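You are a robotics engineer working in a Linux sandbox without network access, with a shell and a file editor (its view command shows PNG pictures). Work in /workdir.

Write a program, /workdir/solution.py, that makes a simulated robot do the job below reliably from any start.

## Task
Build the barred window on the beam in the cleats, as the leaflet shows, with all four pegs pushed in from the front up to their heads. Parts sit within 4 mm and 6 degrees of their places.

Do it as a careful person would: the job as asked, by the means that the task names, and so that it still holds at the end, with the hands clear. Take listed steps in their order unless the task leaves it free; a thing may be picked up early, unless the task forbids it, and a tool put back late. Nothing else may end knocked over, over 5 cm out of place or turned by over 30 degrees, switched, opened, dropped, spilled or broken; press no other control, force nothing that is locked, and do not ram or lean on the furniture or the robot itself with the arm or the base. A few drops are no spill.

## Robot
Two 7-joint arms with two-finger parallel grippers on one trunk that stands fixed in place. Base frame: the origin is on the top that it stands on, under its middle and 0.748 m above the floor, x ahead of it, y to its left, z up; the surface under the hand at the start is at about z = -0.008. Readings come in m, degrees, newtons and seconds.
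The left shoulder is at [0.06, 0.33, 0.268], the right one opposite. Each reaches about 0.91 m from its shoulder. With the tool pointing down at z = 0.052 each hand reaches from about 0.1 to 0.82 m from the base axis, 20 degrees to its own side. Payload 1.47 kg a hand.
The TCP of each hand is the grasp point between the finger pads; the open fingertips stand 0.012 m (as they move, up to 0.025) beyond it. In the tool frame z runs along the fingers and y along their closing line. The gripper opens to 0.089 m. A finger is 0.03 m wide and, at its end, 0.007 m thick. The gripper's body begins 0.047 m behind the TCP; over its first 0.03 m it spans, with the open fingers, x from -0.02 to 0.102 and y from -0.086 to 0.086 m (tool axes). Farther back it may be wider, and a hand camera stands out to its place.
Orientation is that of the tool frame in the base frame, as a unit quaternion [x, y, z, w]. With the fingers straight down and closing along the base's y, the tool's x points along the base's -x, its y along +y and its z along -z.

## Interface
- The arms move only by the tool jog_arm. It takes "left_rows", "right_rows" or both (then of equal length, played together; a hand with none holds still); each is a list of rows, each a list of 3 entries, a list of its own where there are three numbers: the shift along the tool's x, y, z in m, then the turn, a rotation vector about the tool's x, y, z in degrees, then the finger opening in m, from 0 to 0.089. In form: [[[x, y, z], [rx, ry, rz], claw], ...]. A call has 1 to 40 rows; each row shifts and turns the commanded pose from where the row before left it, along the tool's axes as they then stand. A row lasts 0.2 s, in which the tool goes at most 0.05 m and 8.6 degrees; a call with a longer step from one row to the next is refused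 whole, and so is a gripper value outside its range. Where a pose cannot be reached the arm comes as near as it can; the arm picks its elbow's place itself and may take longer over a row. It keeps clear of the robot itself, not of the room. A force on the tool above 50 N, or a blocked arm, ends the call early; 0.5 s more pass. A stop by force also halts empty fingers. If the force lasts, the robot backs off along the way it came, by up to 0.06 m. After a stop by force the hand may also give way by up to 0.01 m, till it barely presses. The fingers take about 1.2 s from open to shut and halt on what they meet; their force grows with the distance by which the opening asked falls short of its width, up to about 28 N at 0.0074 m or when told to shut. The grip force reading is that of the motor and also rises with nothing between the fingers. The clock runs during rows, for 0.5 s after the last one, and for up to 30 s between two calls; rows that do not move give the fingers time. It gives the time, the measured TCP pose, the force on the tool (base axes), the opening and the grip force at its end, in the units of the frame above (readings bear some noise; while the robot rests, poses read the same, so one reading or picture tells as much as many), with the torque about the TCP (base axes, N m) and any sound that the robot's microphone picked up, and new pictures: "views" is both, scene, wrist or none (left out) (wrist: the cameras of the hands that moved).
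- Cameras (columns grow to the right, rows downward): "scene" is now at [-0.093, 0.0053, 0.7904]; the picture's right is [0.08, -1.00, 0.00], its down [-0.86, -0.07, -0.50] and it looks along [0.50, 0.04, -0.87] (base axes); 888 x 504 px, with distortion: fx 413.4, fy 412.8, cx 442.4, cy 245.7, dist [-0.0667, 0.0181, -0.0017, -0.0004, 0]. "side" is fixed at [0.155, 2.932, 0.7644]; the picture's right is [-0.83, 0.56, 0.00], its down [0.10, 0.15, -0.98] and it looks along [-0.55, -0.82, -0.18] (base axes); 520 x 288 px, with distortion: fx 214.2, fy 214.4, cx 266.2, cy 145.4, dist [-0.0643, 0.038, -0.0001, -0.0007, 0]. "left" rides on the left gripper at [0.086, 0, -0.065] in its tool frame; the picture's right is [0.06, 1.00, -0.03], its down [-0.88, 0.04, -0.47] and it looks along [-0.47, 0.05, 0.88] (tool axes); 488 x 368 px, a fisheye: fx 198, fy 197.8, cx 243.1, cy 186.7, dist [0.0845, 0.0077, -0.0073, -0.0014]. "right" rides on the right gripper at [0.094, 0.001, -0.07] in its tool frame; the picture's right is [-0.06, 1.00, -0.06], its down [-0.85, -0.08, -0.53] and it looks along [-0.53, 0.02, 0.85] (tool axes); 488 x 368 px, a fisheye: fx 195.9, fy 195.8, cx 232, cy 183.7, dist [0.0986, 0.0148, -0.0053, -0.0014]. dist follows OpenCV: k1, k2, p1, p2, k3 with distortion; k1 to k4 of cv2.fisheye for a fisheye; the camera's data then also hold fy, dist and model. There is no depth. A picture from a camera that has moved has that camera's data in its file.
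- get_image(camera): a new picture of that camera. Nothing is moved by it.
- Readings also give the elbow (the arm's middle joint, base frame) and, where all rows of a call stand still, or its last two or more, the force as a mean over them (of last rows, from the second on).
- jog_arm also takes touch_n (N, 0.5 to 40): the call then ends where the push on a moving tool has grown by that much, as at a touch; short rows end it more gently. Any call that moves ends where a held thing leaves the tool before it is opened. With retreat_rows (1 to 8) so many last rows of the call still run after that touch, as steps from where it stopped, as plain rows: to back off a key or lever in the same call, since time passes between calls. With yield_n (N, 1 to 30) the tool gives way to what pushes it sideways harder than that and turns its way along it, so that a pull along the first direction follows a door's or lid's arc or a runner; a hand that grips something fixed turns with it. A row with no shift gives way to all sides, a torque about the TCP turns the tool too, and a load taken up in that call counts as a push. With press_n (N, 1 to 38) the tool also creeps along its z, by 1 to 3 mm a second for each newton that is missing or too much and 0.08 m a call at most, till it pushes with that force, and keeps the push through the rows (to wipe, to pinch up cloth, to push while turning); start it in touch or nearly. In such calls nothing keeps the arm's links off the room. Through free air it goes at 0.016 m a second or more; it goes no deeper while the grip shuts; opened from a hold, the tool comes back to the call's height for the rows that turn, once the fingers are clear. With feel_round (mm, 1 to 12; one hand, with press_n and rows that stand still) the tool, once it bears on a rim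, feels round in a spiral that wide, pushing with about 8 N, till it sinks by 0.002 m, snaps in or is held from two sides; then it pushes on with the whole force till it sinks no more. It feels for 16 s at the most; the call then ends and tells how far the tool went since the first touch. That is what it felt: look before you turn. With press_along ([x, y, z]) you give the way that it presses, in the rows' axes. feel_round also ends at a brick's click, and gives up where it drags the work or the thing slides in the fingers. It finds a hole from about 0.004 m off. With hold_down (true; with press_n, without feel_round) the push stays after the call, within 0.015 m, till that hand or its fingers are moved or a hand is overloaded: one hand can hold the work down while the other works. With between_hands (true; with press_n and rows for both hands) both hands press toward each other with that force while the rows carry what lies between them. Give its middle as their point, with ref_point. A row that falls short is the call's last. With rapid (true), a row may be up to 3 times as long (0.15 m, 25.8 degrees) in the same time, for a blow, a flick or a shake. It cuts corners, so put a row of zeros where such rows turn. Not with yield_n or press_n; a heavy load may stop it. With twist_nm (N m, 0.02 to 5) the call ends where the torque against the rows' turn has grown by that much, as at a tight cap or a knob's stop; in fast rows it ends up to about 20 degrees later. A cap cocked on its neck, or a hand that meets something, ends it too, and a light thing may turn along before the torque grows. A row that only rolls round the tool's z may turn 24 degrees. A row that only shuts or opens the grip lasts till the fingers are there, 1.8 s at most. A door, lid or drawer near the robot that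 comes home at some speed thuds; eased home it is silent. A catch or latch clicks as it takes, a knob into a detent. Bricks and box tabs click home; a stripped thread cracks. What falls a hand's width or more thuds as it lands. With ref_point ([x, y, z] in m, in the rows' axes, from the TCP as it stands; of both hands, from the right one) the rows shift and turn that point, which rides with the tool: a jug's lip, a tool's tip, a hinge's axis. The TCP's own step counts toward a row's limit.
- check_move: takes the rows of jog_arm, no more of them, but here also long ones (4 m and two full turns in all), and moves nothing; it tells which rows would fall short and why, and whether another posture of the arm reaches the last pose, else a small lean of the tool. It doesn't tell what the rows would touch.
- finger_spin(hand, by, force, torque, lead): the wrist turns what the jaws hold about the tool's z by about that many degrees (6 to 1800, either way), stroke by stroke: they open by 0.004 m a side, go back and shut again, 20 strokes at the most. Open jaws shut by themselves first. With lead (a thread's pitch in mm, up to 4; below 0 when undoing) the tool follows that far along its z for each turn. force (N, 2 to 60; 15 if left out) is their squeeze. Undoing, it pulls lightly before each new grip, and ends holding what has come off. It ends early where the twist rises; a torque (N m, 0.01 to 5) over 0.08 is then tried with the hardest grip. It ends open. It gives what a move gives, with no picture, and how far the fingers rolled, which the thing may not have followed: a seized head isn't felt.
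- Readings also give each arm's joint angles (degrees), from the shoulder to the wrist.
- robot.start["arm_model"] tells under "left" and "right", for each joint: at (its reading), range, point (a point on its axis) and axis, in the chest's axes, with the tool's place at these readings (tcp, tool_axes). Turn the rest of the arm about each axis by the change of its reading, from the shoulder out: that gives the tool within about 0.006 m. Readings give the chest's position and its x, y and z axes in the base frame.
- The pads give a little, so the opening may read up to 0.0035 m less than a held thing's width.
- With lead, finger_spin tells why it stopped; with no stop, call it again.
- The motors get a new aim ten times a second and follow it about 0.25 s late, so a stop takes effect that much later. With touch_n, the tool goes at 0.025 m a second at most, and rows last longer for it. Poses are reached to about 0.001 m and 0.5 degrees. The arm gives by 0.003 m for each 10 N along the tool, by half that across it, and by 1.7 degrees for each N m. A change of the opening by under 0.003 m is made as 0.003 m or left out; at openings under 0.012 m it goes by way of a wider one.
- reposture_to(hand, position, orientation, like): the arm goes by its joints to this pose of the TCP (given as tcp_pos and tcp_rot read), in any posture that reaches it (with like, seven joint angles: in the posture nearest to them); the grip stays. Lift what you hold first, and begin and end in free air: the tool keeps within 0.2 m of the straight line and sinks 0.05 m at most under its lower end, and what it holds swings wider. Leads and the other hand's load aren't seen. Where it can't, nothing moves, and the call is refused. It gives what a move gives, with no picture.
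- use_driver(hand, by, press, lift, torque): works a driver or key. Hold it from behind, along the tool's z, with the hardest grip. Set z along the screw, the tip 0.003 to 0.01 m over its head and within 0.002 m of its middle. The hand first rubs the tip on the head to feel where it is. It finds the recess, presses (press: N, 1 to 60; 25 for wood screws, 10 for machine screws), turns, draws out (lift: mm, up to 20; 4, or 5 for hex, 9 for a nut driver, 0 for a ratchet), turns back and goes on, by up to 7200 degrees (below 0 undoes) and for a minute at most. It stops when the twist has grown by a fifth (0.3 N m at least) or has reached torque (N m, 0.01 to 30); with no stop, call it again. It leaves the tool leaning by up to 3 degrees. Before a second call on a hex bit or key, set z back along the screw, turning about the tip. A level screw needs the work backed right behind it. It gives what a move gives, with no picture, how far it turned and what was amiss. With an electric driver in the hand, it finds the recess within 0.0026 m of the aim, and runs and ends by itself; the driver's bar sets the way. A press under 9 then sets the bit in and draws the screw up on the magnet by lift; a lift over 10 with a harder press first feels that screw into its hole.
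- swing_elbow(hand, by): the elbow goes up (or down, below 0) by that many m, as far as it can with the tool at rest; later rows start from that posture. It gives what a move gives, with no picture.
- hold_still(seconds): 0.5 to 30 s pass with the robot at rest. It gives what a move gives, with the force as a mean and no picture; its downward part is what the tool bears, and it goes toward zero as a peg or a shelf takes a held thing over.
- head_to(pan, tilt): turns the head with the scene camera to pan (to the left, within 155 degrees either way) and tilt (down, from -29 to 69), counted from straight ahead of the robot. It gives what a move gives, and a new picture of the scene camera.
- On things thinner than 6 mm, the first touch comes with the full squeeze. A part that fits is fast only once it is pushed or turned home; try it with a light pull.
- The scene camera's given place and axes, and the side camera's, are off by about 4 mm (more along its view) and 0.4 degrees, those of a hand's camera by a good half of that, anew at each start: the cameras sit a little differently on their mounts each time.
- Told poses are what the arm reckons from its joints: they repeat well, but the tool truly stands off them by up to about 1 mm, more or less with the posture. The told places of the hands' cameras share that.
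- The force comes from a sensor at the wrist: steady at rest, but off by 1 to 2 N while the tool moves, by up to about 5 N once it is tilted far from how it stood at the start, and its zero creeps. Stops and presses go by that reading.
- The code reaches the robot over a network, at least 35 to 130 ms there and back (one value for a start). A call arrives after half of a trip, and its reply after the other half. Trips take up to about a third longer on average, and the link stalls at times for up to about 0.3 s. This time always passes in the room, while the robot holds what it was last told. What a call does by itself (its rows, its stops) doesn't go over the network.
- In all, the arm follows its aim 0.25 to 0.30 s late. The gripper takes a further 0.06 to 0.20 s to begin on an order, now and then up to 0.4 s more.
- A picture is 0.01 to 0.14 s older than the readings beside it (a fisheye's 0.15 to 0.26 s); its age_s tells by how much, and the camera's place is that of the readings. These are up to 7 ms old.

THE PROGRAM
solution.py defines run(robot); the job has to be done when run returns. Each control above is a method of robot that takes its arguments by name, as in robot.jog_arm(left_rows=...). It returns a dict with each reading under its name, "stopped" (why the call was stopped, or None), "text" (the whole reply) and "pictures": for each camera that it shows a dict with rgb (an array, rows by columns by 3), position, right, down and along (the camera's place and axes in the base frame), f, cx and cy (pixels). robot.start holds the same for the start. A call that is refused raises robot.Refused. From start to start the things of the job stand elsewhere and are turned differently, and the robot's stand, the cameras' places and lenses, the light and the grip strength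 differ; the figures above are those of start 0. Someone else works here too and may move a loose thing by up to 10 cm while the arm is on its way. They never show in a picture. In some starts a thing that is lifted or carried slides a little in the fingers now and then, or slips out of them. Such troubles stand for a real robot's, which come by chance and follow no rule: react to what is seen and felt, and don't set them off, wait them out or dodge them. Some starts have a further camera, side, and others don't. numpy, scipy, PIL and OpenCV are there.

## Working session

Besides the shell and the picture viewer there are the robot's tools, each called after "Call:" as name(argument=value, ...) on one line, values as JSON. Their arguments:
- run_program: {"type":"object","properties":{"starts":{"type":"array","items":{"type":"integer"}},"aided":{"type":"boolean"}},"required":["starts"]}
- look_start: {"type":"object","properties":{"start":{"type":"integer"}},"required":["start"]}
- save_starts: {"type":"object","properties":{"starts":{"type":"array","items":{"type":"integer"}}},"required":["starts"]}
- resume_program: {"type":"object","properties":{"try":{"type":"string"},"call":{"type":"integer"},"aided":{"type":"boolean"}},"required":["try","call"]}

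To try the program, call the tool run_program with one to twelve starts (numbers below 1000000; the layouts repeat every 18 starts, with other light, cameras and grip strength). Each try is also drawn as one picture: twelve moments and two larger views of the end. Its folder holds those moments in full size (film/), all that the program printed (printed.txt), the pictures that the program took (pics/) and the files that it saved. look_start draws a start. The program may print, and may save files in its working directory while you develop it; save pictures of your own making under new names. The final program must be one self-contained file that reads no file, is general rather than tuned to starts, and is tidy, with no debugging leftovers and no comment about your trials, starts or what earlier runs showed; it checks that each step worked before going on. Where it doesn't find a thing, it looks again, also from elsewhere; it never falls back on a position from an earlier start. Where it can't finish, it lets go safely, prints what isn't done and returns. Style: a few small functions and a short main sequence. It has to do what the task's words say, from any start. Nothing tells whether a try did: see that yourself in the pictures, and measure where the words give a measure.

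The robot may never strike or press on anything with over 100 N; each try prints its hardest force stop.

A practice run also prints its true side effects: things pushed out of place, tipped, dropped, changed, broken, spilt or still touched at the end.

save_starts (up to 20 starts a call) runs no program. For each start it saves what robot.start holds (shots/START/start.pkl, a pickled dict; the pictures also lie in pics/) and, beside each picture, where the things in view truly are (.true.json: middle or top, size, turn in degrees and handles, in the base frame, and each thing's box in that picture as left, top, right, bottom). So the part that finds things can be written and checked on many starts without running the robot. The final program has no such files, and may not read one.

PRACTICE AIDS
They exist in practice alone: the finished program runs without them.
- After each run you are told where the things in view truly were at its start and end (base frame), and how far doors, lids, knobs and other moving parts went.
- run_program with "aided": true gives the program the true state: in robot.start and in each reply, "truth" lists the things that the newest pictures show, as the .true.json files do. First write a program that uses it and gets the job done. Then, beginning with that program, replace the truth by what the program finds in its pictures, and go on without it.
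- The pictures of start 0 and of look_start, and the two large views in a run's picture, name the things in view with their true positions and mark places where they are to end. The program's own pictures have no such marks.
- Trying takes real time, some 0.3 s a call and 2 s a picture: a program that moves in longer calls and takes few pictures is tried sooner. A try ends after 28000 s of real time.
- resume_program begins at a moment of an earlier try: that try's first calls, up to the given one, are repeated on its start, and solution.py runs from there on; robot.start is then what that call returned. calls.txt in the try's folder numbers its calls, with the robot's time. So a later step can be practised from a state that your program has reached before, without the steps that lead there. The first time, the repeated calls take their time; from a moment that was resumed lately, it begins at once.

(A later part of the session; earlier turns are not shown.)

```bash
cd /workdir && cat src/e_arm.py src/f_site.py
```

```text
# ---------------------------------------------------------------- the robot

WIDE = 0.089
DOWN = turn(Y, 180)
MAST = np.array([box((-0.05, 0.05), (-0.05, 0.05), (-0.02, 0.078)), box((-0.03, 0.075), (-0.027, 0.027), (0.078, 0.1)),
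                 turn(Y, -8) @ box((-0.04, 0.03), (-0.027, 0.027), (0.1, 0.85))]
                + [box((-0.03, 0.14), (k * 0.262, k * 0.398), (-0.02, 0)) for k in SIDES])
COLUMN = np.array([turn(Z, yaw) @ box((-r, r), (-0.55 * r, 0.55 * r), z) for yaw in (0, 60, 120)
                   for r, z in ((0.062, (-0.27, -0.25)), (0.046, (-0.27, -0.05)))])
HAND_BALLS = np.array([(0, 0, -back, 0.04) for back in (0.24, 0.19, 0.14, 0.1)]
                      + [(0, k * 0.047, -0.06, 0.015) for k in SIDES] + [(0, 0, -back, 0.025) for back in (0.035, 0)]
                      + [(0.097, 0, -0.08, 0.022)])


def fingertip(opening):
    """How far the fingertips stand beyond the TCP."""
    return np.sqrt(0.055 ** 2 - (opening / 2 - 0.009) ** 2) - 0.03


class Arm:
    """An arm with its gripper and camera: aim is the commanded pose of the tool, pose the measured one."""

    def __init__(self, robot, name):
        start = robot.start
        self.robot, self.name = robot, name
        self.chain = Chain(start["arm_model"][name], pose(start["chest position"], np.transpose(start["chest axes"])))
        self.column = pose(self.chain.shoulder) @ COLUMN
        self.stem = np.array([(*self.chain.shoulder[:2], z, 0.055) for z in np.arange(0.02, 0.27, 0.04)])
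        self.read(start)
        self.aim, self.claw = self.pose, float(min(self.opening, WIDE))
        self.mount, self.camera_error = inverse(self.pose) @ camera_pose(start["pictures"][name]), np.zeros(6)
        self.load, self.hold, self.refused = None, None, NO_POSTURES

    def read(self, reply):
        position, rotation, force, self.torque, self.opening, joints = (np.array(reply[f"{self.name}_{key}"]) for key in (
            "tcp_pos", "tcp_rot", "wrist_force", "wrist_torque", "opening", "joint angles"))
        self.pose = pose(position, Rotation.from_quat(rotation).as_matrix())
        self.force, self.q = np.array(reply.get(f"{self.name}_mean force", force)), np.radians(joints)

    def picture(self):
        picture = self.robot.get_image(camera=self.name)["pictures"][self.name]
        self.pose = camera_pose(picture) @ inverse(self.mount)
        return picture

    def hand(self, opening):
        """Boxes round the hand, in the tool's frame."""
        side, tip = opening / 2, fingertip(opening)
        boxes = [box((-0.022, 0.034), (-0.052, 0.052), (-0.08, -0.047)),
                 box((-0.039, 0.039), (-0.052, 0.052), (-0.29, -0.08)),
                 box((-0.062, 0.07), (-0.018, 0.018), (-0.125, -0.078)),
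                 self.mount @ box((-0.015, 0.015), (-0.015, 0.015), (-0.03, 0.002))]
        for k in SIDES:
            boxes += [box((-x, x), (k * side, k * (side + y)), z) for x, y, z in (
                (0.016, 0.007, (tip - 0.042, tip)), (0.012, 0.013, (tip - 0.042, tip - 0.01)),
                (0.016, 0.026, (tip - 0.058, tip - 0.038)), (0.008, 0.056 - 0.14 * opening, (-0.085, tip - 0.052)))]
        return np.array(boxes)

    def riding(self):
        """Boxes round the hand and its load, in the tool's frame."""
        return np.vstack([self.hand(self.opening), self.hold @ self.load.solids if self.load else NO_BOXES])

    def balls(self, q):
        """The arm with its hand and load in these postures, much as the robot reckons when it keeps clear of itself."""
        (T, links), riding = self.chain.links(q), HAND_BALLS
        if self.load:
            riding = np.vstack([riding, np.insert(carry(self.hold, self.load.spine(7)), 3, 0.01, -1)])
        return np.hstack([links, np.insert(carry(T, riding[:, :3]), 3, riding[:, 3], -1)])

    def boxes(self):
        """Boxes round the whole arm as it stands."""
        return np.vstack([self.column, cubes(self.chain.links(self.q[None])[1][0]), self.pose @ self.hand(self.opening)])

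    def rows(self, goals):
        steps = inverse(np.vstack([self.aim[None], goals[:-1]])) @ goals
        return [[step[:3, 3].tolist(), np.degrees(rotvec(step)).tolist(), self.claw] for step in steps]

    def move(self, *way, step=0.045, rest=0, **touch):
        """Takes the tool along a way, then rests for so many rows. Tells whether nothing stopped it."""
        goals = densify([self.aim, *way, *way[-1:] * rest], step)
        for chunk in np.array_split(goals, (len(goals) + 39) // 40):
            reply = self.robot.jog_arm(**{f"{self.name}_rows": self.rows(chunk)}, **touch)
            self.read(reply)
            distance, degrees = (0, 0) if touch and not reply["stopped"] else apart(self.pose, chunk[-1])
            kept_turn = degrees < 1.5 and (not reply["stopped"] or apart(self.aim, chunk[-1])[1] < 0.01)
            self.aim = pose((self.pose if reply["stopped"] or distance > 0.003 else chunk[-1])[:3, 3],
                            (chunk[-1] if kept_turn else self.pose)[:3, :3])
            if reply["stopped"] or distance > 0.02 or degrees > 5:
                return False
        return True

    def glide(self, *way, **options):
        """A move through free air, with one correction if it ends a little off."""
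        if not (self.move(*way, **options) and (np.allclose(self.aim, way[-1]) or self.move(way[-1], **options))):
            raise Trouble("the arm was stopped on its way")

    def feel(self, by, force, step=0.003):
        """Shifts the tool slowly, in one call, till it meets that force. Tells whether it got to the end."""
        return self.move(pose(by) @ self.aim, step=max(step, np.linalg.norm(by) / 39), touch_n=force)

    def push(self, by, force, torque=np.inf):
        """Shifts the tool as far as that force, or that torque about the closing line, takes it, then eases off.

        From the first touch it goes step by step and gives way to what pushes it sideways. Where it sticks, it
        gropes round lightly in a growing circle till it sinks or is held from the side, and at last wriggles.
        """
        way, end, free_force, free_torque = unit(by), self.pose[:3, 3] + by, self.force, self.torque
        circle = carry(turn(way, 75.0 * np.arange(22)), unit(np.cross(way, X + Z))[None])[:, 0]
        spiral = np.diff(circle * np.maximum(0, np.arange(22)[:, None] - 3) ** 0.5 * 0.0014, axis=0, prepend=0)
        self.feel(by, 3, 0.002)
        least, stuck = np.inf, 0
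        while stuck < 20 and (to_go := (end - self.pose[:3, 3]) @ way) > 0.001:
            felt, twisting = self.force - free_force, abs((self.torque - free_torque) @ self.pose[:3, 1])
            sideways = felt - felt @ way * way
            held = stuck > 3 and np.linalg.norm(sideways) > 4
            least, stuck = (to_go, 0) if to_go < least - 0.001 else (least, max(stuck + 1, 16 * held))
            groping = 3 < stuck < 16
            spare = min((2.5 if groping else force) + felt @ way, 25 * (torque - twisting))
            aside = (spiral[stuck] if groping else
                     0.001 * sideways / max(np.linalg.norm(sideways), 2.5) + 0.0015 * circle[stuck] * (stuck > 16))
            if not self.feel(np.clip(0.0004 * spare, -0.003, min(to_go + 0.001, 0.003)) * way + aside, 40, 0.005):
                break
        self.feel((self.pose - self.aim)[:3, 3], 40, 0.005)

    def grip(self, opening):
        self.claw = float(opening)
        self.move(self.aim)

    def would_reach(self, way):
        """Whether the robot itself finds nothing amiss with a way."""
        reply = self.robot.check_move(**{f"{self.name}_rows": self.rows(np.array(way))})
        return f"{self.name} hand would fall short" not in reply

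    def reposture(self, q):
        """Goes by the joints to a posture; tells whether the robot agreed to."""
        goal = self.chain.forward(q[None])[0][0]
        try:
            self.read(self.robot.reposture_to(hand=self.name, position=goal[:3, 3].tolist(), like=np.degrees(q).tolist(),
                                              orientation=Rotation.from_matrix(goal[:3, :3]).as_quat().tolist()))
        except self.robot.Refused:
            return False
        self.aim = goal if apart(goal, self.pose)[0] < 0.005 else self.pose
        if self.aim is not goal:
            raise Trouble("the arm was stopped on its way")
        return True


# ---------------------------------------------------------------- getting about

UNSURVEYED = box((-0.2, 1), (-1, 1), (-0.1, 0.22))[None]


class Site:
    """What is known of the bench: the bottom beam, the loose parts and those built in."""

    def __init__(self, robot):
        self.arms = [Arm(robot, "left"), Arm(robot, "right")]
        self.beam, self.loose, self.built, self.lost, self.doubted = None, [], [], [], []
        self.leaflet, self.keep_out = leaflet(0, 0.33), UNSURVEYED

    @property
    def frame(self):
        """Maps the kit's nominal measures in the window's frame to the base frame."""
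        return self.beam.pose @ np.diag([self.beam.scale] * 3 + [1])

    def at(self, x, y, z):
        return self.beam.pose @ shift(*np.multiply((x, y, z), self.beam.scale))

    def point(self, x, y, z=0.0):
        return self.at(x, y, z)[:3, 3]

    def parts(self, *without):
        """The parts that are not in a hand."""
        without = [None, *without] + [arm.load for arm in self.arms]
        return [part for part in [self.beam] + self.loose + self.built if part not in without]

    def solids(self, *without):
        """Boxes round what things can rest on."""
        return np.vstack([self.frame @ FURNITURE] + [part.boxes() for part in self.parts(*without)])

    def obstacles(self, *without):
        """Boxes round all that the arms keep clear of."""
        return np.vstack([MAST, self.keep_out] + ([self.solids(*without), self.frame @ self.leaflet] if self.beam else []))

    def lose(self, part, doubted=False):
        """Notes that a part has to be looked for. A doubted one may never have been where it was believed to be."""
        self.loose.remove(part)
        self.lost.append(part)
        self.doubted += [part] * doubted

    def other(self, arm):
        return self.arms[arm is self.arms[0]]

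    def nearer(self, point):
        return self.arms[int(point[1] < 0)]

    def view(self, arm):
        return View(arm.picture(), arm, np.vstack([MAST] + [each.boxes() for each in self.arms]))


class Space:
    """What an arm has to keep clear of: things in the room, the robot's trunk, and the other arm in some postures."""

    def __init__(self, site, arm, things, postures=NO_POSTURES):
        other = site.other(arm)
        self.arm, self.things, self.balls, links = arm, things, other.stem, NO_BOXES
        if len(postures):
            self.things = np.vstack([things, *(other.chain.forward(postures)[0][:, None] @ other.riding())])
            self.balls = np.vstack([other.stem, *other.balls(postures)])
            links = np.vstack(cubes(other.balls(postures)[:, ELBOW_TO_WRIST]))
        self.boxes = np.vstack([self.things, arm.column, other.column, links])

    def hand_gaps(self, poses, riding):
        return clearance(poses.reshape(-1, 1, 4, 4) @ riding, self.boxes).reshape(poses.shape[:-2])

    def arm_gaps(self, q):
        """The room that there is to spare round the arm in each posture."""
        balls = self.arm.balls(q)
        own = np.min([ball_gaps(balls, self.balls), ball_gaps(balls[:, FOREARM_ON], self.arm.stem),
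                      ball_gaps(balls[:, FOREARM_ON], balls[:, SHOULDER])], 0)
        return np.minimum(own - 0.02, clearance(cubes(balls[:, ELBOW_TO_WRIST]), self.things, 0.045) - 0.015)

    def rate(self, goals, hand, margin, *approaches):
        """Two postures for each goal and their costs, infinite where the arm can't reach or isn't clear by the margin.

        The same has to hold at the poses from which the goals are approached.
        """
        chain, postures, costs = self.arm.chain, np.zeros((len(goals), 2, 7)), np.full((len(goals), 2), np.inf)
        gaps = self.hand_gaps(np.array([goals, *approaches]), hand).min(0)
        if gaps.max(initial=-1) > margin:
            postures[gaps > margin], costs[gaps > margin] = chain.postures(goals[gaps > margin])
        i, j = np.nonzero(np.isfinite(costs))
        if len(i):
            room = self.arm_gaps(postures[i, j])
            for poses in approaches:
                q, miss = chain.solve(postures[i, j], poses[i], 4)
                room = np.where(miss < 0.002, np.minimum(room, self.arm_gaps(q)), -1)
            refusals = (np.abs(postures[i, j, None] - self.arm.refused).max(-1) < 0.2).sum(1)
            extra = 1.5 * crowding(room) + crowding(gaps[i]) + 2 * refusals + postures[i, j, 2] ** 2
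            costs[i, j] += np.where(room > margin - 0.008, extra, np.inf)
        return postures, costs


def crowding(gaps, ample=0.03):
    """A cost that grows as gaps shrink."""
    return (1 - gaps / ample) ** 2


def raised(arm, ends, postures, height, wander):
    """Poses and postures over the two ends of a way, drawn toward the shoulder where the arm would be stretched."""
    rise = np.maximum(0, height - ends[:, 2:3, 3])
    ends = pose(rise * Z + RANDOM.normal(0, wander / 2, (2, 3))) @ ends
    for _ in range(4):
        q, miss = arm.chain.solve(postures, ends, 10)
        stretched = (q[:, 3:4] < 0.8) & (rise > 0)
        if not stretched.any():
            break
        ends = pose(0.05 * stretched * unit((arm.chain.shoulder - ends[:, :3, 3]) * (1, 1, 0))) @ ends
    return ends, q, miss.max() < 0.002 and not stretched.any()


def swing_between(space, riding, q, wander):
    """Postures that lead from one to another; with wander, in the freest of many bows."""
    chain, share = space.arm.chain, np.linspace(0, 1, int(np.abs(q[1] - q[0]).max() / 0.4 + 80 * wander) + 2)[:, None]
    bows = RANDOM.normal(0, 8 * wander, (40 if wander else 1, 1, 7)) * (1, 1, 0, 1, 0.5, 1, 1)
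    swings = np.clip(q[0] + share * (q[1] - q[0]) + np.sin(np.pi * share) * bows, chain.low + 0.06, chain.high - 0.06)
    postures = swings.reshape(-1, 7)
    gaps = np.minimum(space.hand_gaps(chain.forward(postures)[0], riding), space.arm_gaps(postures))
    return swings[(crowding(gaps).reshape(len(bows), -1).sum(1) + np.abs(bows).sum((1, 2))).argmin()]


def routes(space, goal, posture, wander):
    """Ways that rise, swing over and come down to the goal with the arm and its load clear, best first.

    Where the swing is high above everything, it may go by the joints to the posture given with it.
    """
    arm, riding, found = space.arm, space.arm.riding(), []
    if arm.load and arm.load.kind != "peg":  # a load may sag in the fingers
        riding = np.vstack([riding, pose(-0.02 * goal[2, :3]) @ arm.hold @ arm.load.solids])
    for height in (0, 0.1, 0.18, 0.26, 0.33, 0.38, 0.44, 0.5):
        ends, q, reached = raised(arm, np.array([arm.aim, goal]), np.array([arm.q, posture]), height, wander)
        if not reached:
            continue
        swing = swing_between(space, riding, q, wander)
        way = [arm.aim, ends[0], *arm.chain.forward(swing)[0][1:-1], ends[1], goal]
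        gaps = space.hand_gaps(densify(way, 0.012, 5), riding)
        if gaps.min() < min(0.008, gaps[0], gaps[-1]) - 0.001:
            continue
        trails = [(trail, None) for trail in [arm.chain.follow(arm.q, way)] if trail is not None]
        if carry(ends[:, None] @ riding, CORNERS)[..., 2].min() > 0.285 and not (wander and arm.load):
            trails.append((np.vstack([arm.q, np.linspace(*q, len(swing)), posture]), q[1]))
        for trail, by_joints in trails:
            room = space.arm_gaps(trail)
            if room.min() > min(-0.01, room[0] - 0.003):
                cost = (1 + 30 * crowding(gaps)).sum() + 100 * crowding(room[1:]).max() + 10 * (by_joints is not None)
                found.append((cost + 150 * np.abs(trail[-1] - posture).max() ** 2, way, by_joints))
    return sorted(found, key=lambda route: route[0])


def travel(site, arm, goal, posture, keep_clear=NO_BOXES):
    """Takes the tool through free air to a goal, with the arm in about that posture."""
    if np.allclose(goal, arm.aim):
        return
    space = Space(site, arm, np.vstack([site.obstacles(), keep_clear]), site.other(arm).q[None])
    for wander in (0, 0.02, 0.04, 0.06, 0.08, 0.1):
        for _, way, by_joints in routes(space, goal, posture, wander)[:1 if wander else 3]:
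            if by_joints is not None:
                if not arm.would_reach(way[:2]):
                    continue
                arm.glide(way[1])
                way = way[-2:] if arm.reposture(by_joints) else way[1:]
            if arm.would_reach(way):
                return arm.glide(*way[1:], rest=2)
            if by_joints is not None:
                break
    log("NOWAY", arm.name, np.degrees(posture).round(), space.arm_gaps(np.array([arm.q, posture])).round(3))
    arm.refused = np.vstack([arm.refused, posture])
    raise NoWay("there is no free way")


def best_few(costs, postures):
    """The indices of a few cheap goals and their postures, each unlike those before it."""
    found = []
    while len(found) < 4 and np.isfinite(costs).any():
        found.append(np.unravel_index(costs.argmin(), costs.shape))
        costs = costs + 3 * np.exp(-((postures - postures[found[-1]])[..., :4] ** 2).sum(-1) / 0.5)
        costs[found[-1]] = np.inf
    return found


def go_to_best(site, arm, goals, penalties, coming, margin=0.015):
    """Takes a hand to a cheap one of many goals, well clear of the other arm now and in its coming postures."""
    space = Space(site, arm, site.obstacles(), np.vstack([site.other(arm).q, coming]))
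    order = np.argsort(penalties - 0.7 * RANDOM.gumbel(size=len(goals)))[:2500]
    order = order[space.hand_gaps(goals[order], arm.riding()) > 0.015]
    for tried in np.array_split(order, len(order) // 800 + 1):
        postures, costs = space.rate(goals[tried], arm.riding(), margin)
        fine = np.isfinite(costs)
        if fine.any():
            costs[fine] += 3 * crowding(np.minimum(ball_gaps(arm.balls(postures[fine])[:, ELBOW], space.balls), 0.2), 0.2)
        for i, j in best_few(costs + penalties[tried, None] + 0.12 * np.abs(postures - arm.q).max(-1), postures):
            with suppress(NoWay):
                log("goto", arm.name, "%.1f %.1f" % (costs[i, j], penalties[tried[i]]), len(order), fine.sum())
                return travel(site, arm, goals[tried[i]], postures[i, j])
    raise NoWay("there is no place for the hand")


def aim_camera(site, arm, points, distance, sights, coming=NO_POSTURES):
    """Takes a hand camera to where it sees some points from about that far, along one of the lines of sight."""
    yaw, tilt, aside, factor = RANDOM.uniform((0, -90, -0.8, 0), (360, 45, 0.8, 1), (12000, 4)).T
    turned, gaze = turn(Z, yaw) @ turn(Y, 180 - tilt), turn(Y, -20)[:3, 2]
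    rays = distance * (1 + 1.4 * factor[:, None] ** 2) * carry(turned, unit(gaze + aside[:, None, None] * Y))[:, 0]
    goals = np.vstack([arm.aim[None], pose(points[0] - rays) @ turned @ pose(-arm.mount[:3, 3])])
    rays = points[0] - (goals @ arm.mount)[:, :3, 3]
    screens = np.vstack([MAST, arm.column, site.other(arm).boxes()] + [part.cores() for part in site.parts()])
    penalties = (1.5 * np.abs(np.linalg.norm(rays, axis=1) / distance - 1) + 4 * (1 - unit(rays) @ unit(sights).T).min(1)
                 + ((unit(rays)[:, None] @ goals[:, :3, :3])[:, 0] - gaze) ** 2 @ (6, 2.5, 4))
    penalties[0] -= 0.3
    near = np.linalg.norm(goals[:, :3, 3] - 0.25 * goals[:, :3, 2] - arm.chain.shoulder, axis=1) < 0.71
    for point, local in zip(points, np.swapaxes(carry(inverse(goals[near]), points), 0, 1)):
        penalties[near] += 2.5 * (hidden(point, points[0] - rays[near], screens) | hidden(arm.mount[:3, 3], local, arm.riding()))
    go_to_best(site, arm, goals[near & (penalties < 9)], penalties[near & (penalties < 9)], coming)


def look_at(site, arm, target, distance, *sights):
    """A list with a view of a point along a line of sight in the window's axes; empty if the arm can't get there."""
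    with suppress(NoWay):
        points = target + np.outer((0, 0.012, -0.012), Y)
        aim_camera(site, arm, points, distance, sights @ (site.beam.pose if site.beam else UPRIGHT)[:3, :3].T)
        return [site.view(arm)]
    return []


def stand_aside(site, arm, coming=NO_POSTURES):
    side = np.sign(arm.chain.shoulder[1])
    bearing, reach, yaw = np.array(list(product(range(-40, 161, 20), (0.3, 0.42, 0.54), range(0, 360, 60)))).T
    goals = pose(arm.chain.shoulder) @ turn(Z, side * bearing) @ pose(np.outer(reach, X) + 0.1 * Z) @ turn(Z, yaw) @ DOWN
    away = np.linalg.norm((goals[:, :3, 3] - site.beam.centre)[:, :2], axis=1)
    go_to_best(site, arm, goals, 6 * np.maximum(0, 0.5 - away) + (bearing > 120), coming, -0.02)


def make_room(site, arm, coming=NO_POSTURES):
    """Takes the other arm aside, clear of this one's coming postures. If this one hems it in, it goes first."""
    try:
        stand_aside(site, site.other(arm), coming)
    except NoWay:
        stand_aside(site, arm)
        stand_aside(site, site.other(arm), coming)
```

```bash
cd /workdir && cat src/g_survey.py src/h_plan.py
```

```text
# ---------------------------------------------------------------- finding the parts

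KIT = {  # how many there are, and the part of the bench where they are looked for first
    "top beam": (1, (-0.03, 0.03), (0.07, 0.12)), "post": (2, (0.2, 0.65), (-0.2, 0.3)),
    "strap": (2, (-0.22, 0.22), (0.13, 0.2)), "bar": (6, (-0.45, -0.25), (-0.12, 0.12)),
    "collar": (4, (0, 0.55), (-0.33, 0.08)), "peg": (4, (-0.16, 0.16), (-0.13, -0.04))}
RACKS = {"bar": list(product((-0.316, -0.386), (-0.065, 0, 0.065), [0.1])), "post": [(x, 0.083, 0.106) for x in (0.32, 0.389)]}
OVERVIEW = [((0.42, 0.1), (0.1, 0.3, -1)), ((-0.3, 0.03), (-0.4, 0.2, -1)), ((0.05, 0.08), (0.4, 0.2, -1)),
            ((0.12, -0.2), (0.2, -0.5, -1)), ((-0.3, 0), (0.5, -0.1, -1)), ((0.45, -0.15), (-0.2, -0.4, -1)),
            ((0.22, -0.17), (-0.1, -0.4, -1)), ((0.35, 0.05), (0.6, 0, -1)), ((0.3, 0.08), (-0.6, 0, -1))]
SURE, LIKELY = 0.55, 0.38


def level(part, mm, degrees):
    """A part's freedom to move along and about the base frame's axes."""
    return pose(part.centre), spread(mm, degrees)


def find_beam(site):
    views = [site.view(arm) for arm in site.arms]
    for y in (0.15, -0.15, 0.35, -0.35, 0, None):
        score, beam = best(map(spot_beam, views))
        if score > 0.45 and fit([(beam, *level(beam, 8, (0, 0, 2)))], views, (), (5, 4, 3, 2, 1.5), True)[0] > 0.55:
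            site.beam = beam
            return
        if y is not None:
            views += look_at(site, site.nearer((0, y)), np.array([0.33, y, 0]), 0.4, (0.2, 0, -1))
    raise Trouble("the bottom beam was not found")


def overview(site):
    return sum((look_at(site, site.arms[spot[0] > 0.15], site.point(*spot), 0.36, sight) for spot, sight in OVERVIEW), [])


def close_ups(site):
    """Views of the beam from four sides with each hand."""
    views = []
    for arm, side in zip(site.arms, SIDES):
        make_room(site, arm)
        for x, sight in ((0.05, (0, 0.6, -1)), (0, (0.7, 0, -1)), (-0.05, (0, -0.6, -1)), (0, (-0.7, 0, -1))):
            views += look_at(site, arm, site.point(x * side, -0.03, 0.03), 0.17, sight)
    return views


def calibrate(site, views):
    fit([(site.beam, *level(site.beam, 8, (0, 0, 2)))], views, site.loose, FAR, calibrate=True)


def find_leaflet(site, views):
    """Finds where along the back of the board the white leaflet stands."""
    xs = np.arange(-0.4, 0.401, 0.01)
    points = carry(site.frame @ shift(y=0.262) @ turn(X, -28), np.array(list(product(xs, [0], np.arange(0.02, 0.2, 0.01)))))
    white, count = 0, 1
    for view in views:
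        seen, grey = view.sees(points, NO_BOXES), view.picture["rgb"].min(2)
        u, v = np.rint(view.project(points)[0].T * seen).astype(int)
        white += (seen * grey[v, u] / np.percentile(grey, 98)).reshape(len(xs), -1).sum(1)
        count += seen.reshape(len(xs), -1).sum(1)
    site.leaflet = leaflet(xs[np.convolve(white / count, np.ones(45), "same").argmax()], 0.24)


def doubted(site, part):
    """How often a part of this kind was believed to be there and could not be taken."""
    return sum(clearance(part.boxes()[None], old.boxes())[0] < 0 for old in site.doubted if old.kind == part.kind)


def locate(site, kind, region, views, fallen=False):
    """Searches a region (a flat box) in the views for one more part of a kind; gives a score and the best guess."""
    def trial(guess):
        score = confirm(guess, views, site.parts(), level(guess, 4, 5), evidence=1.2 * len(part.edges))
        perch = carry(guess.pose, part.corners)[:, 2].min() - site.beam.centre[2]
        score *= 0.85 ** min(doubted(site, guess), 2)
        free = clearance(guess.cores()[None], np.vstack([solids, shift(z=0.02) @ MAST]))[0] > -0.003
        return (score - np.clip(3 * (perch - 0.015), 0, 0.1)) * free, guess

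    part, found = Part(kind, None, site.beam.scale), []
    solids = np.vstack([site.solids(), MAST] + [arm.column for arm in site.arms])
    for _ in range(3):
        area = region
        for _ in range(2):
            spots = carry(area, RANDOM.uniform(-1, 1, (18000, 3)) * RANDOM.choice([1, 1, 1, 1, 0.2], (18000, 1)))
            score, guess = best(map(trial, search(part, resting_poses(part, spots, solids, fallen), views, solids)))
            area = pose(guess.centre, 0.03 * np.eye(3)) if guess else region
            found.append((score, guess))
        if best(found)[0] > SURE + 0.15 * fallen:
            break
    log("locate", kind, round(best(found)[0], 2), best(found)[1] and (inverse(site.beam.pose) @ best(found)[1].pose)[:3, 2:].T.ravel().round(3))
    return best(found)


def in_racks(site, kind, views):
    """The parts of a kind, other than the known ones, that the views show in their rack."""
    parts = [Part(kind, site.at(*hole), site.beam.scale) for hole in RACKS.get(kind, ())]
    return [part for part in parts if min(np.linalg.norm(part.centre - other.centre) for other in site.parts()) > 0.02
            and confirm(part, views, site.parts(), level(part, (3, 3, 1), 1.5)) > LIKELY - 0.08 * (kind == "post")]


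def missing(site, kind):
    return KIT[kind][0] - sum(part.kind == kind for part in site.parts())


def locate_all(site, kinds, views):
    for kind in kinds:
        while missing(site, kind):
            score, part = locate(site, kind, site.frame @ box(*KIT[kind][1:], (0, 0)), views)
            if score < LIKELY:
                break
            site.loose.append(part)


def survey(site):
    """Finds the beam and the loose parts, and calibrates the hand cameras on the beam."""
    find_beam(site)
    views = overview(site)
    calibrate(site, views)
    find_leaflet(site, views)
    for kind in RACKS:
        site.loose += in_racks(site, kind, views)
    locate_all(site, ("top beam", "post"), views)
    site.keep_out = UNSURVEYED if missing(site, "post") or missing(site, "bar") else shift(z=-0.17) @ UNSURVEYED
    views += close_ups(site)
    calibrate(site, views)
    for part in site.loose:
        part.scale = site.beam.scale
        log("again", part.kind, confirm(part, views, site.parts(part), level(part, 3, 2)))
    locate_all(site, KIT, views)
    site.keep_out = NO_BOXES
    site.lost = [Part(kind, site.at(*np.mean(KIT[kind][1:], 1), 0), site.beam.scale)
                 for kind in KIT for _ in range(missing(site, kind))]


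def look_round(site, spot, distance):
    """Views of a spot from three sides."""
    sights = turn(Z, RANDOM.uniform(0, 120) + np.arange(0, 360, 120))[:, :3, :3] @ (0.6, 0, -1)
    make_room(site, site.nearer(spot))
    return sum((look_at(site, site.nearer(spot), spot, distance, sight) for sight in sights), [])


def look_for(site, lost):
    """Looks for a part that has moved or fallen: first round where it was, then all over the bench."""
    near, anywhere = pose(lost.centre, 0.17 * np.eye(3)), site.frame @ box((-0.7, 0.7), (-0.4, 0.35), (0, 0))
    site.keep_out = np.vstack([site.keep_out, shift(z=-0.16) @ UNSURVEYED])
    views, found = look_round(site, lost.centre * (1, 1, 0), 0.2 + 1.5 * min(lost.corners.max(), 0.12)), []
    for attempt, region in enumerate((near, near, anywhere, anywhere)):
        if attempt == 2:
            views += overview(site)
        found += [(1, part) for part in in_racks(site, lost.kind, views) if doubted(site, part) < 2]
        score, part = locate(site, lost.kind, region, views, fallen=True)
        if score > 0.22 and best(found)[0] < 1:
            views += look_round(site, part.centre, 0.13 + 0.5 * part.corners.max())
            found.append(locate(site, lost.kind, pose(part.centre, 0.04 * np.eye(3)), views, fallen=True))
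        if best(found)[0] > SURE - 0.1 * (lost.kind == "peg"):
            break
    site.keep_out, (score, part) = NO_BOXES, best(found)
    dump(views, [part] if part else [], "l")
    if score > 0.8 * LIKELY:
        site.lost.remove(lost)
        site.loose.append(part)
        while clearance(part.cores()[None], site.frame @ site.leaflet)[0] < 0:
            site.leaflet = shift(y=0.003) @ site.leaflet @ np.diag([0.99, 1, 1, 1])


# ---------------------------------------------------------------- choosing a grip

TILTS = range(-90, 91, 15)
GRIPS = {  # heights on the part; turns of the hand round it; its tilts; how far beyond the TCP that height is held
    "post": [((0.055, 0.03, 0), turn(Z, [0, 90]), TILTS, (0.008, 0.016, 0.023)),
             ((0,), turn(Z, [0, 90]), (-90, 90), (0.03, 0.0335, 0.035))],                       # where it lies against a rack
    "bar": [((0.066, 0.04, 0), [UPRIGHT], TILTS, (0.005, 0.013, 0.021, 0.023)),
            ((0.02, 0.08, 0.092), [UPRIGHT], (-90, -60, 60, 90), (0.021, 0.023))],              # where it is hemmed in
    "collar": [((0.014, 0.004), [UPRIGHT], TILTS, (0.018, 0.021, 0.023))],
    "strap": [((0,), [UPRIGHT], (0,), (0.016, 0.02, 0.0225, 0.024))],
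    "top beam": [((0,), [UPRIGHT], (0, -15, 15), (0.012, 0.024)), ((0,), turn(X, [90]), (0,), (0.034,)),
                 ((0,), shift(y=-0.01) @ turn(X, [90]), (-40, 40), (0.034,))],
    "peg": [((0,), shift(y=-0.005) @ turn(Z, [90, -90]), (-20, -12, 0, 12, 20), (0.0235, 0.026)),  # across the head
            ((0.0074,), turn(Z, [0, 180]), (-52, 52), (0.0261,)),                               # by a corner of it
            ((0,), turn(Z, [0, 180]), (-25, 25), (0.0304,))]}
SPINS = {"post": turn(Z, [0, 180]), "bar": turn(Z, np.arange(0, 360, 15)), "collar": turn(Z, np.arange(0, 360, 15)),
         "strap": turn(Z, [0, 180]), "top beam": turn(Z, [0, 180]), "peg": turn(Y, [0, 90, 180, 270])}
FORCES = {"post": 15, "bar": 7, "collar": 7, "strap": 9, "top beam": 15, "peg": 15}  # with which parts are fitted in
STRAP_TORQUE = 0.18  # beyond this, a strap tilts in the fingers and jams
LET_GO, SLACK = 0.008, 0.004
WORK_SPACE = box((-0.4, 0.4), (-0.4, 0.25), (0, 0.1))[None]

Grip = namedtuple("Grip", "penalty tool width opening askew")
Plan = namedtuple("Plan", "cost arm part place grip take give q_take q_give")
Place = namedtuple("Place", "seat out entry leeway mates hover mouth", defaults=(Z, 0, 0, (), 0.032, None))
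Place.__doc__ = """Where a part belongs, the direction from which it comes, how far out it first meets its mates, how
far out it may be let go, those mates, how far short of them it stops to be looked at, and the point where it meets them."""


def grips(part):
    """The ways to hold a part, with the tool's pose in the part's frame, best first.

    A peg may be taken a little askew across its head: it rolls flat against the pads.
    """
    found = []
    for rank, family in enumerate(GRIPS[part.kind]):
        rolls = (0, -12, 12) if part.kind == "peg" and not rank else (0,)
        for (i, height), (_, turned), (_, tilt), (j, depth), (k, gap), (_, roll) in product(
                *map(enumerate, [*family, (0.013, 0.007), rolls])):
            tool = shift(z=height * part.scale) @ turned @ turn(Y, 180 + tilt) @ shift(z=-depth)
            width = np.ptp(carry(part.solids[0], CORNERS) @ tool[:3, 1])
            penalty = rank + 0.25 * (i + j) + 0.6 * k + abs(tilt) / 150 + abs(roll) / 20
            found.append(Grip(penalty, tool, width, width + gap, turn(Y, roll)))
    return sorted(found, key=lambda grip: grip.penalty)


def stand_off(part):
    """How far the hand stays back from a part before and after it holds it."""
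    return {"post": 0.09, "bar": 0.09, "peg": 0.033}.get(part.kind, 0.06)


def swept(boxes, by):
    return np.vstack([pose(share * by) @ boxes for share in (0, 0.33, 0.67, 1)])


def rate_gives(space, place, gives, opening):
    """For each pose of the tool on a part: how far out from its place it has to let go, postures and costs.

    Once the part is in the hand, less room will do.
    """
    outs, slack = np.arange(0, place.entry + place.hover + 0.002, 0.003), SLACK * bool(space.arm.load)
    way, hand = pose(outs[:, None] * place.out)[:, None] @ place.seat @ gives, space.arm.hand(opening + LET_GO)
    blocked = space.hand_gaps(way, hand) + slack / 4 < (0.002 if place.entry else 0)
    last = np.minimum(np.maximum.accumulate(blocked[::-1]).sum(0), len(outs) - 1)
    goals, costs = way[last, np.arange(len(gives))], np.full((len(gives), 2), np.inf)
    postures, near = np.zeros((len(gives), 2, 7)), outs[last] <= place.leeway + slack
    postures[near], costs[near] = space.rate(goals[near], hand, -slack / 4, way[-1, near])
    crossing = np.maximum(0, goals[:, 1, 2] * np.sign(space.arm.chain.shoulder[1]))  # shuts the other hand's camera out
    costs += (outs[last] / (place.leeway + SLACK) + 0.3 * (lean(-goals[:, :3, 2]) / 90) ** 2 + crossing)[:, None]
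    for aside in (-0.01, 0.01) if place.entry else ():
        eyes, point = (way[-1] @ space.arm.mount)[:, :3, 3], place.mouth + 0.012 * place.out + aside * place.seat[:3, 1]
        costs += 0.2 * hidden(point, eyes, space.things)[:, None]
    return outs[last], postures, costs


def plan_move(site, part, start, place, doubt, hopeless):
    """The cheapest arm and grip that take a part from a pose to a place, or None. With doubt, the choice varies.

    Grips that fail at either end are noted in the set hopeless, and are not tried there again.
    """
    spins, spaces, plan = SPINS[part.kind], [Space(site, arm, site.obstacles(part)) for arm in site.arms], None
    turns = spins if part.kind in ("peg", "top beam") else np.vstack([spins, turn(X, 180) @ spins])
    for (number, grip), space in product(enumerate(grips(part)), spaces):
        if plan and 1.5 * grip.penalty + 1.2 > plan.cost:
            break
        hand, ends = space.arm.hand(grip.opening), [(number, space.arm, end.tobytes()) for end in (start, place.seat)]
        if hopeless.intersection(ends) or clearance((grip.tool @ hand[:4])[None], part.solids)[0] < 0.003:
            continue
        takes, gives = turns @ grip.askew @ grip.tool, spins @ grip.tool
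        q_take, take_costs = space.rate(start @ takes, hand, 0.0005, shift(z=stand_off(part)) @ start @ takes)
        _, q_give, give_costs = rate_gives(space, place, gives, grip.width)
        hopeless.update(end for end, costs in zip(ends, (take_costs, give_costs)) if np.isinf(costs).all())
        costs = (take_costs.reshape(-1, 1) + give_costs.ravel() + grip.penalty + RANDOM.uniform(0, doubt)
                 + RANDOM.uniform(0, doubt, (take_costs.size, 1))
                 + 0.08 * np.abs(q_take.reshape(-1, 1, 7) - q_give.reshape(-1, 7)).max(-1))
        i, j = np.unravel_index(costs.argmin(), costs.shape)
        if costs[i, j] < (plan.cost if plan else np.inf):
            plan = Plan(costs[i, j], space.arm, part, place, grip, takes[i // 2], gives[j // 2],
                        q_take.reshape(-1, 7)[i], q_give.reshape(-1, 7)[j])
    return plan


def cheapest(plans, good):
    """The first plan that costs less than good, else the cheapest of the first few, else None."""
    found = []
    for plan in filter(None, plans):
        found.append(plan)
        if plan.cost < good or len(found) == 6:
            break
    return min(found, key=lambda plan: plan.cost, default=None)


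def free_spots(site, part, rest):
    """Poses in which a part rests on flat ground with room round it, those easiest to get at first."""
    spots = carry(site.frame @ box((-0.68, 0.68), (-0.25, 0.36), (0, 0)), RANDOM.uniform(-1, 1, (1500, 3)))
    poses = pose(spots * (1, 1, 0)) @ turn(Z, RANDOM.uniform(0, 360, len(spots))) @ rest
    corners = carry(poses, part.corners)
    heights = ground(corners + 0.015 * unit(corners - poses[:, None, :3, 3]), site.frame @ FLOORS)
    poses[:, 2, 3] = heights[:, 0] - corners[..., 2].min(1)
    things = np.vstack([site.obstacles(part), site.frame @ WORK_SPACE if part.kind == "top beam" else NO_BOXES]
                       + [arm.column for arm in site.arms])
    tops, boxes = carry(things, CORNERS)[..., 2].max(1) - site.beam.centre[2], poses[:, None] @ part.solids
    reach = np.min([np.linalg.norm((spots - arm.chain.shoulder)[:, :2], axis=1) for arm in site.arms], 0)
    costs = (0.5 * np.linalg.norm(spots - site.beam.centre, axis=1) + np.abs(reach - 0.38)
             - 2 * clearance(boxes, things[tops > 0.07], 0.12) + RANDOM.uniform(0, 0.4, len(poses)))
    free = ((np.ptp(heights, axis=1) == 0) & (clearance(boxes, things[tops > 0.002], 0.04) > 0.035)
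            & (np.abs(carry(inverse(site.beam.pose), corners)[..., :2]) < (0.7, 0.38)).all((1, 2)))
    return poses[free][np.argsort(costs[free])[:40]]


def plan_stopover(site, part, place, doubt, hopeless):
    """A plan to set a part down at a spot from where it can be taken to its place, or None."""
    def both_legs(spot):
        plan = plan_move(site, part, part.pose, Place(spot), doubt, hopeless)
        onward = plan and plan_move(site, part, spot, place, doubt, hopeless)
        return onward and plan._replace(cost=plan.cost + onward.cost)

    spots = free_spots(site, part, LYING if part.kind in ("post", "bar") else UPRIGHT)
    return cheapest(map(both_legs, spots), 4.5 + 2 * doubt)
```

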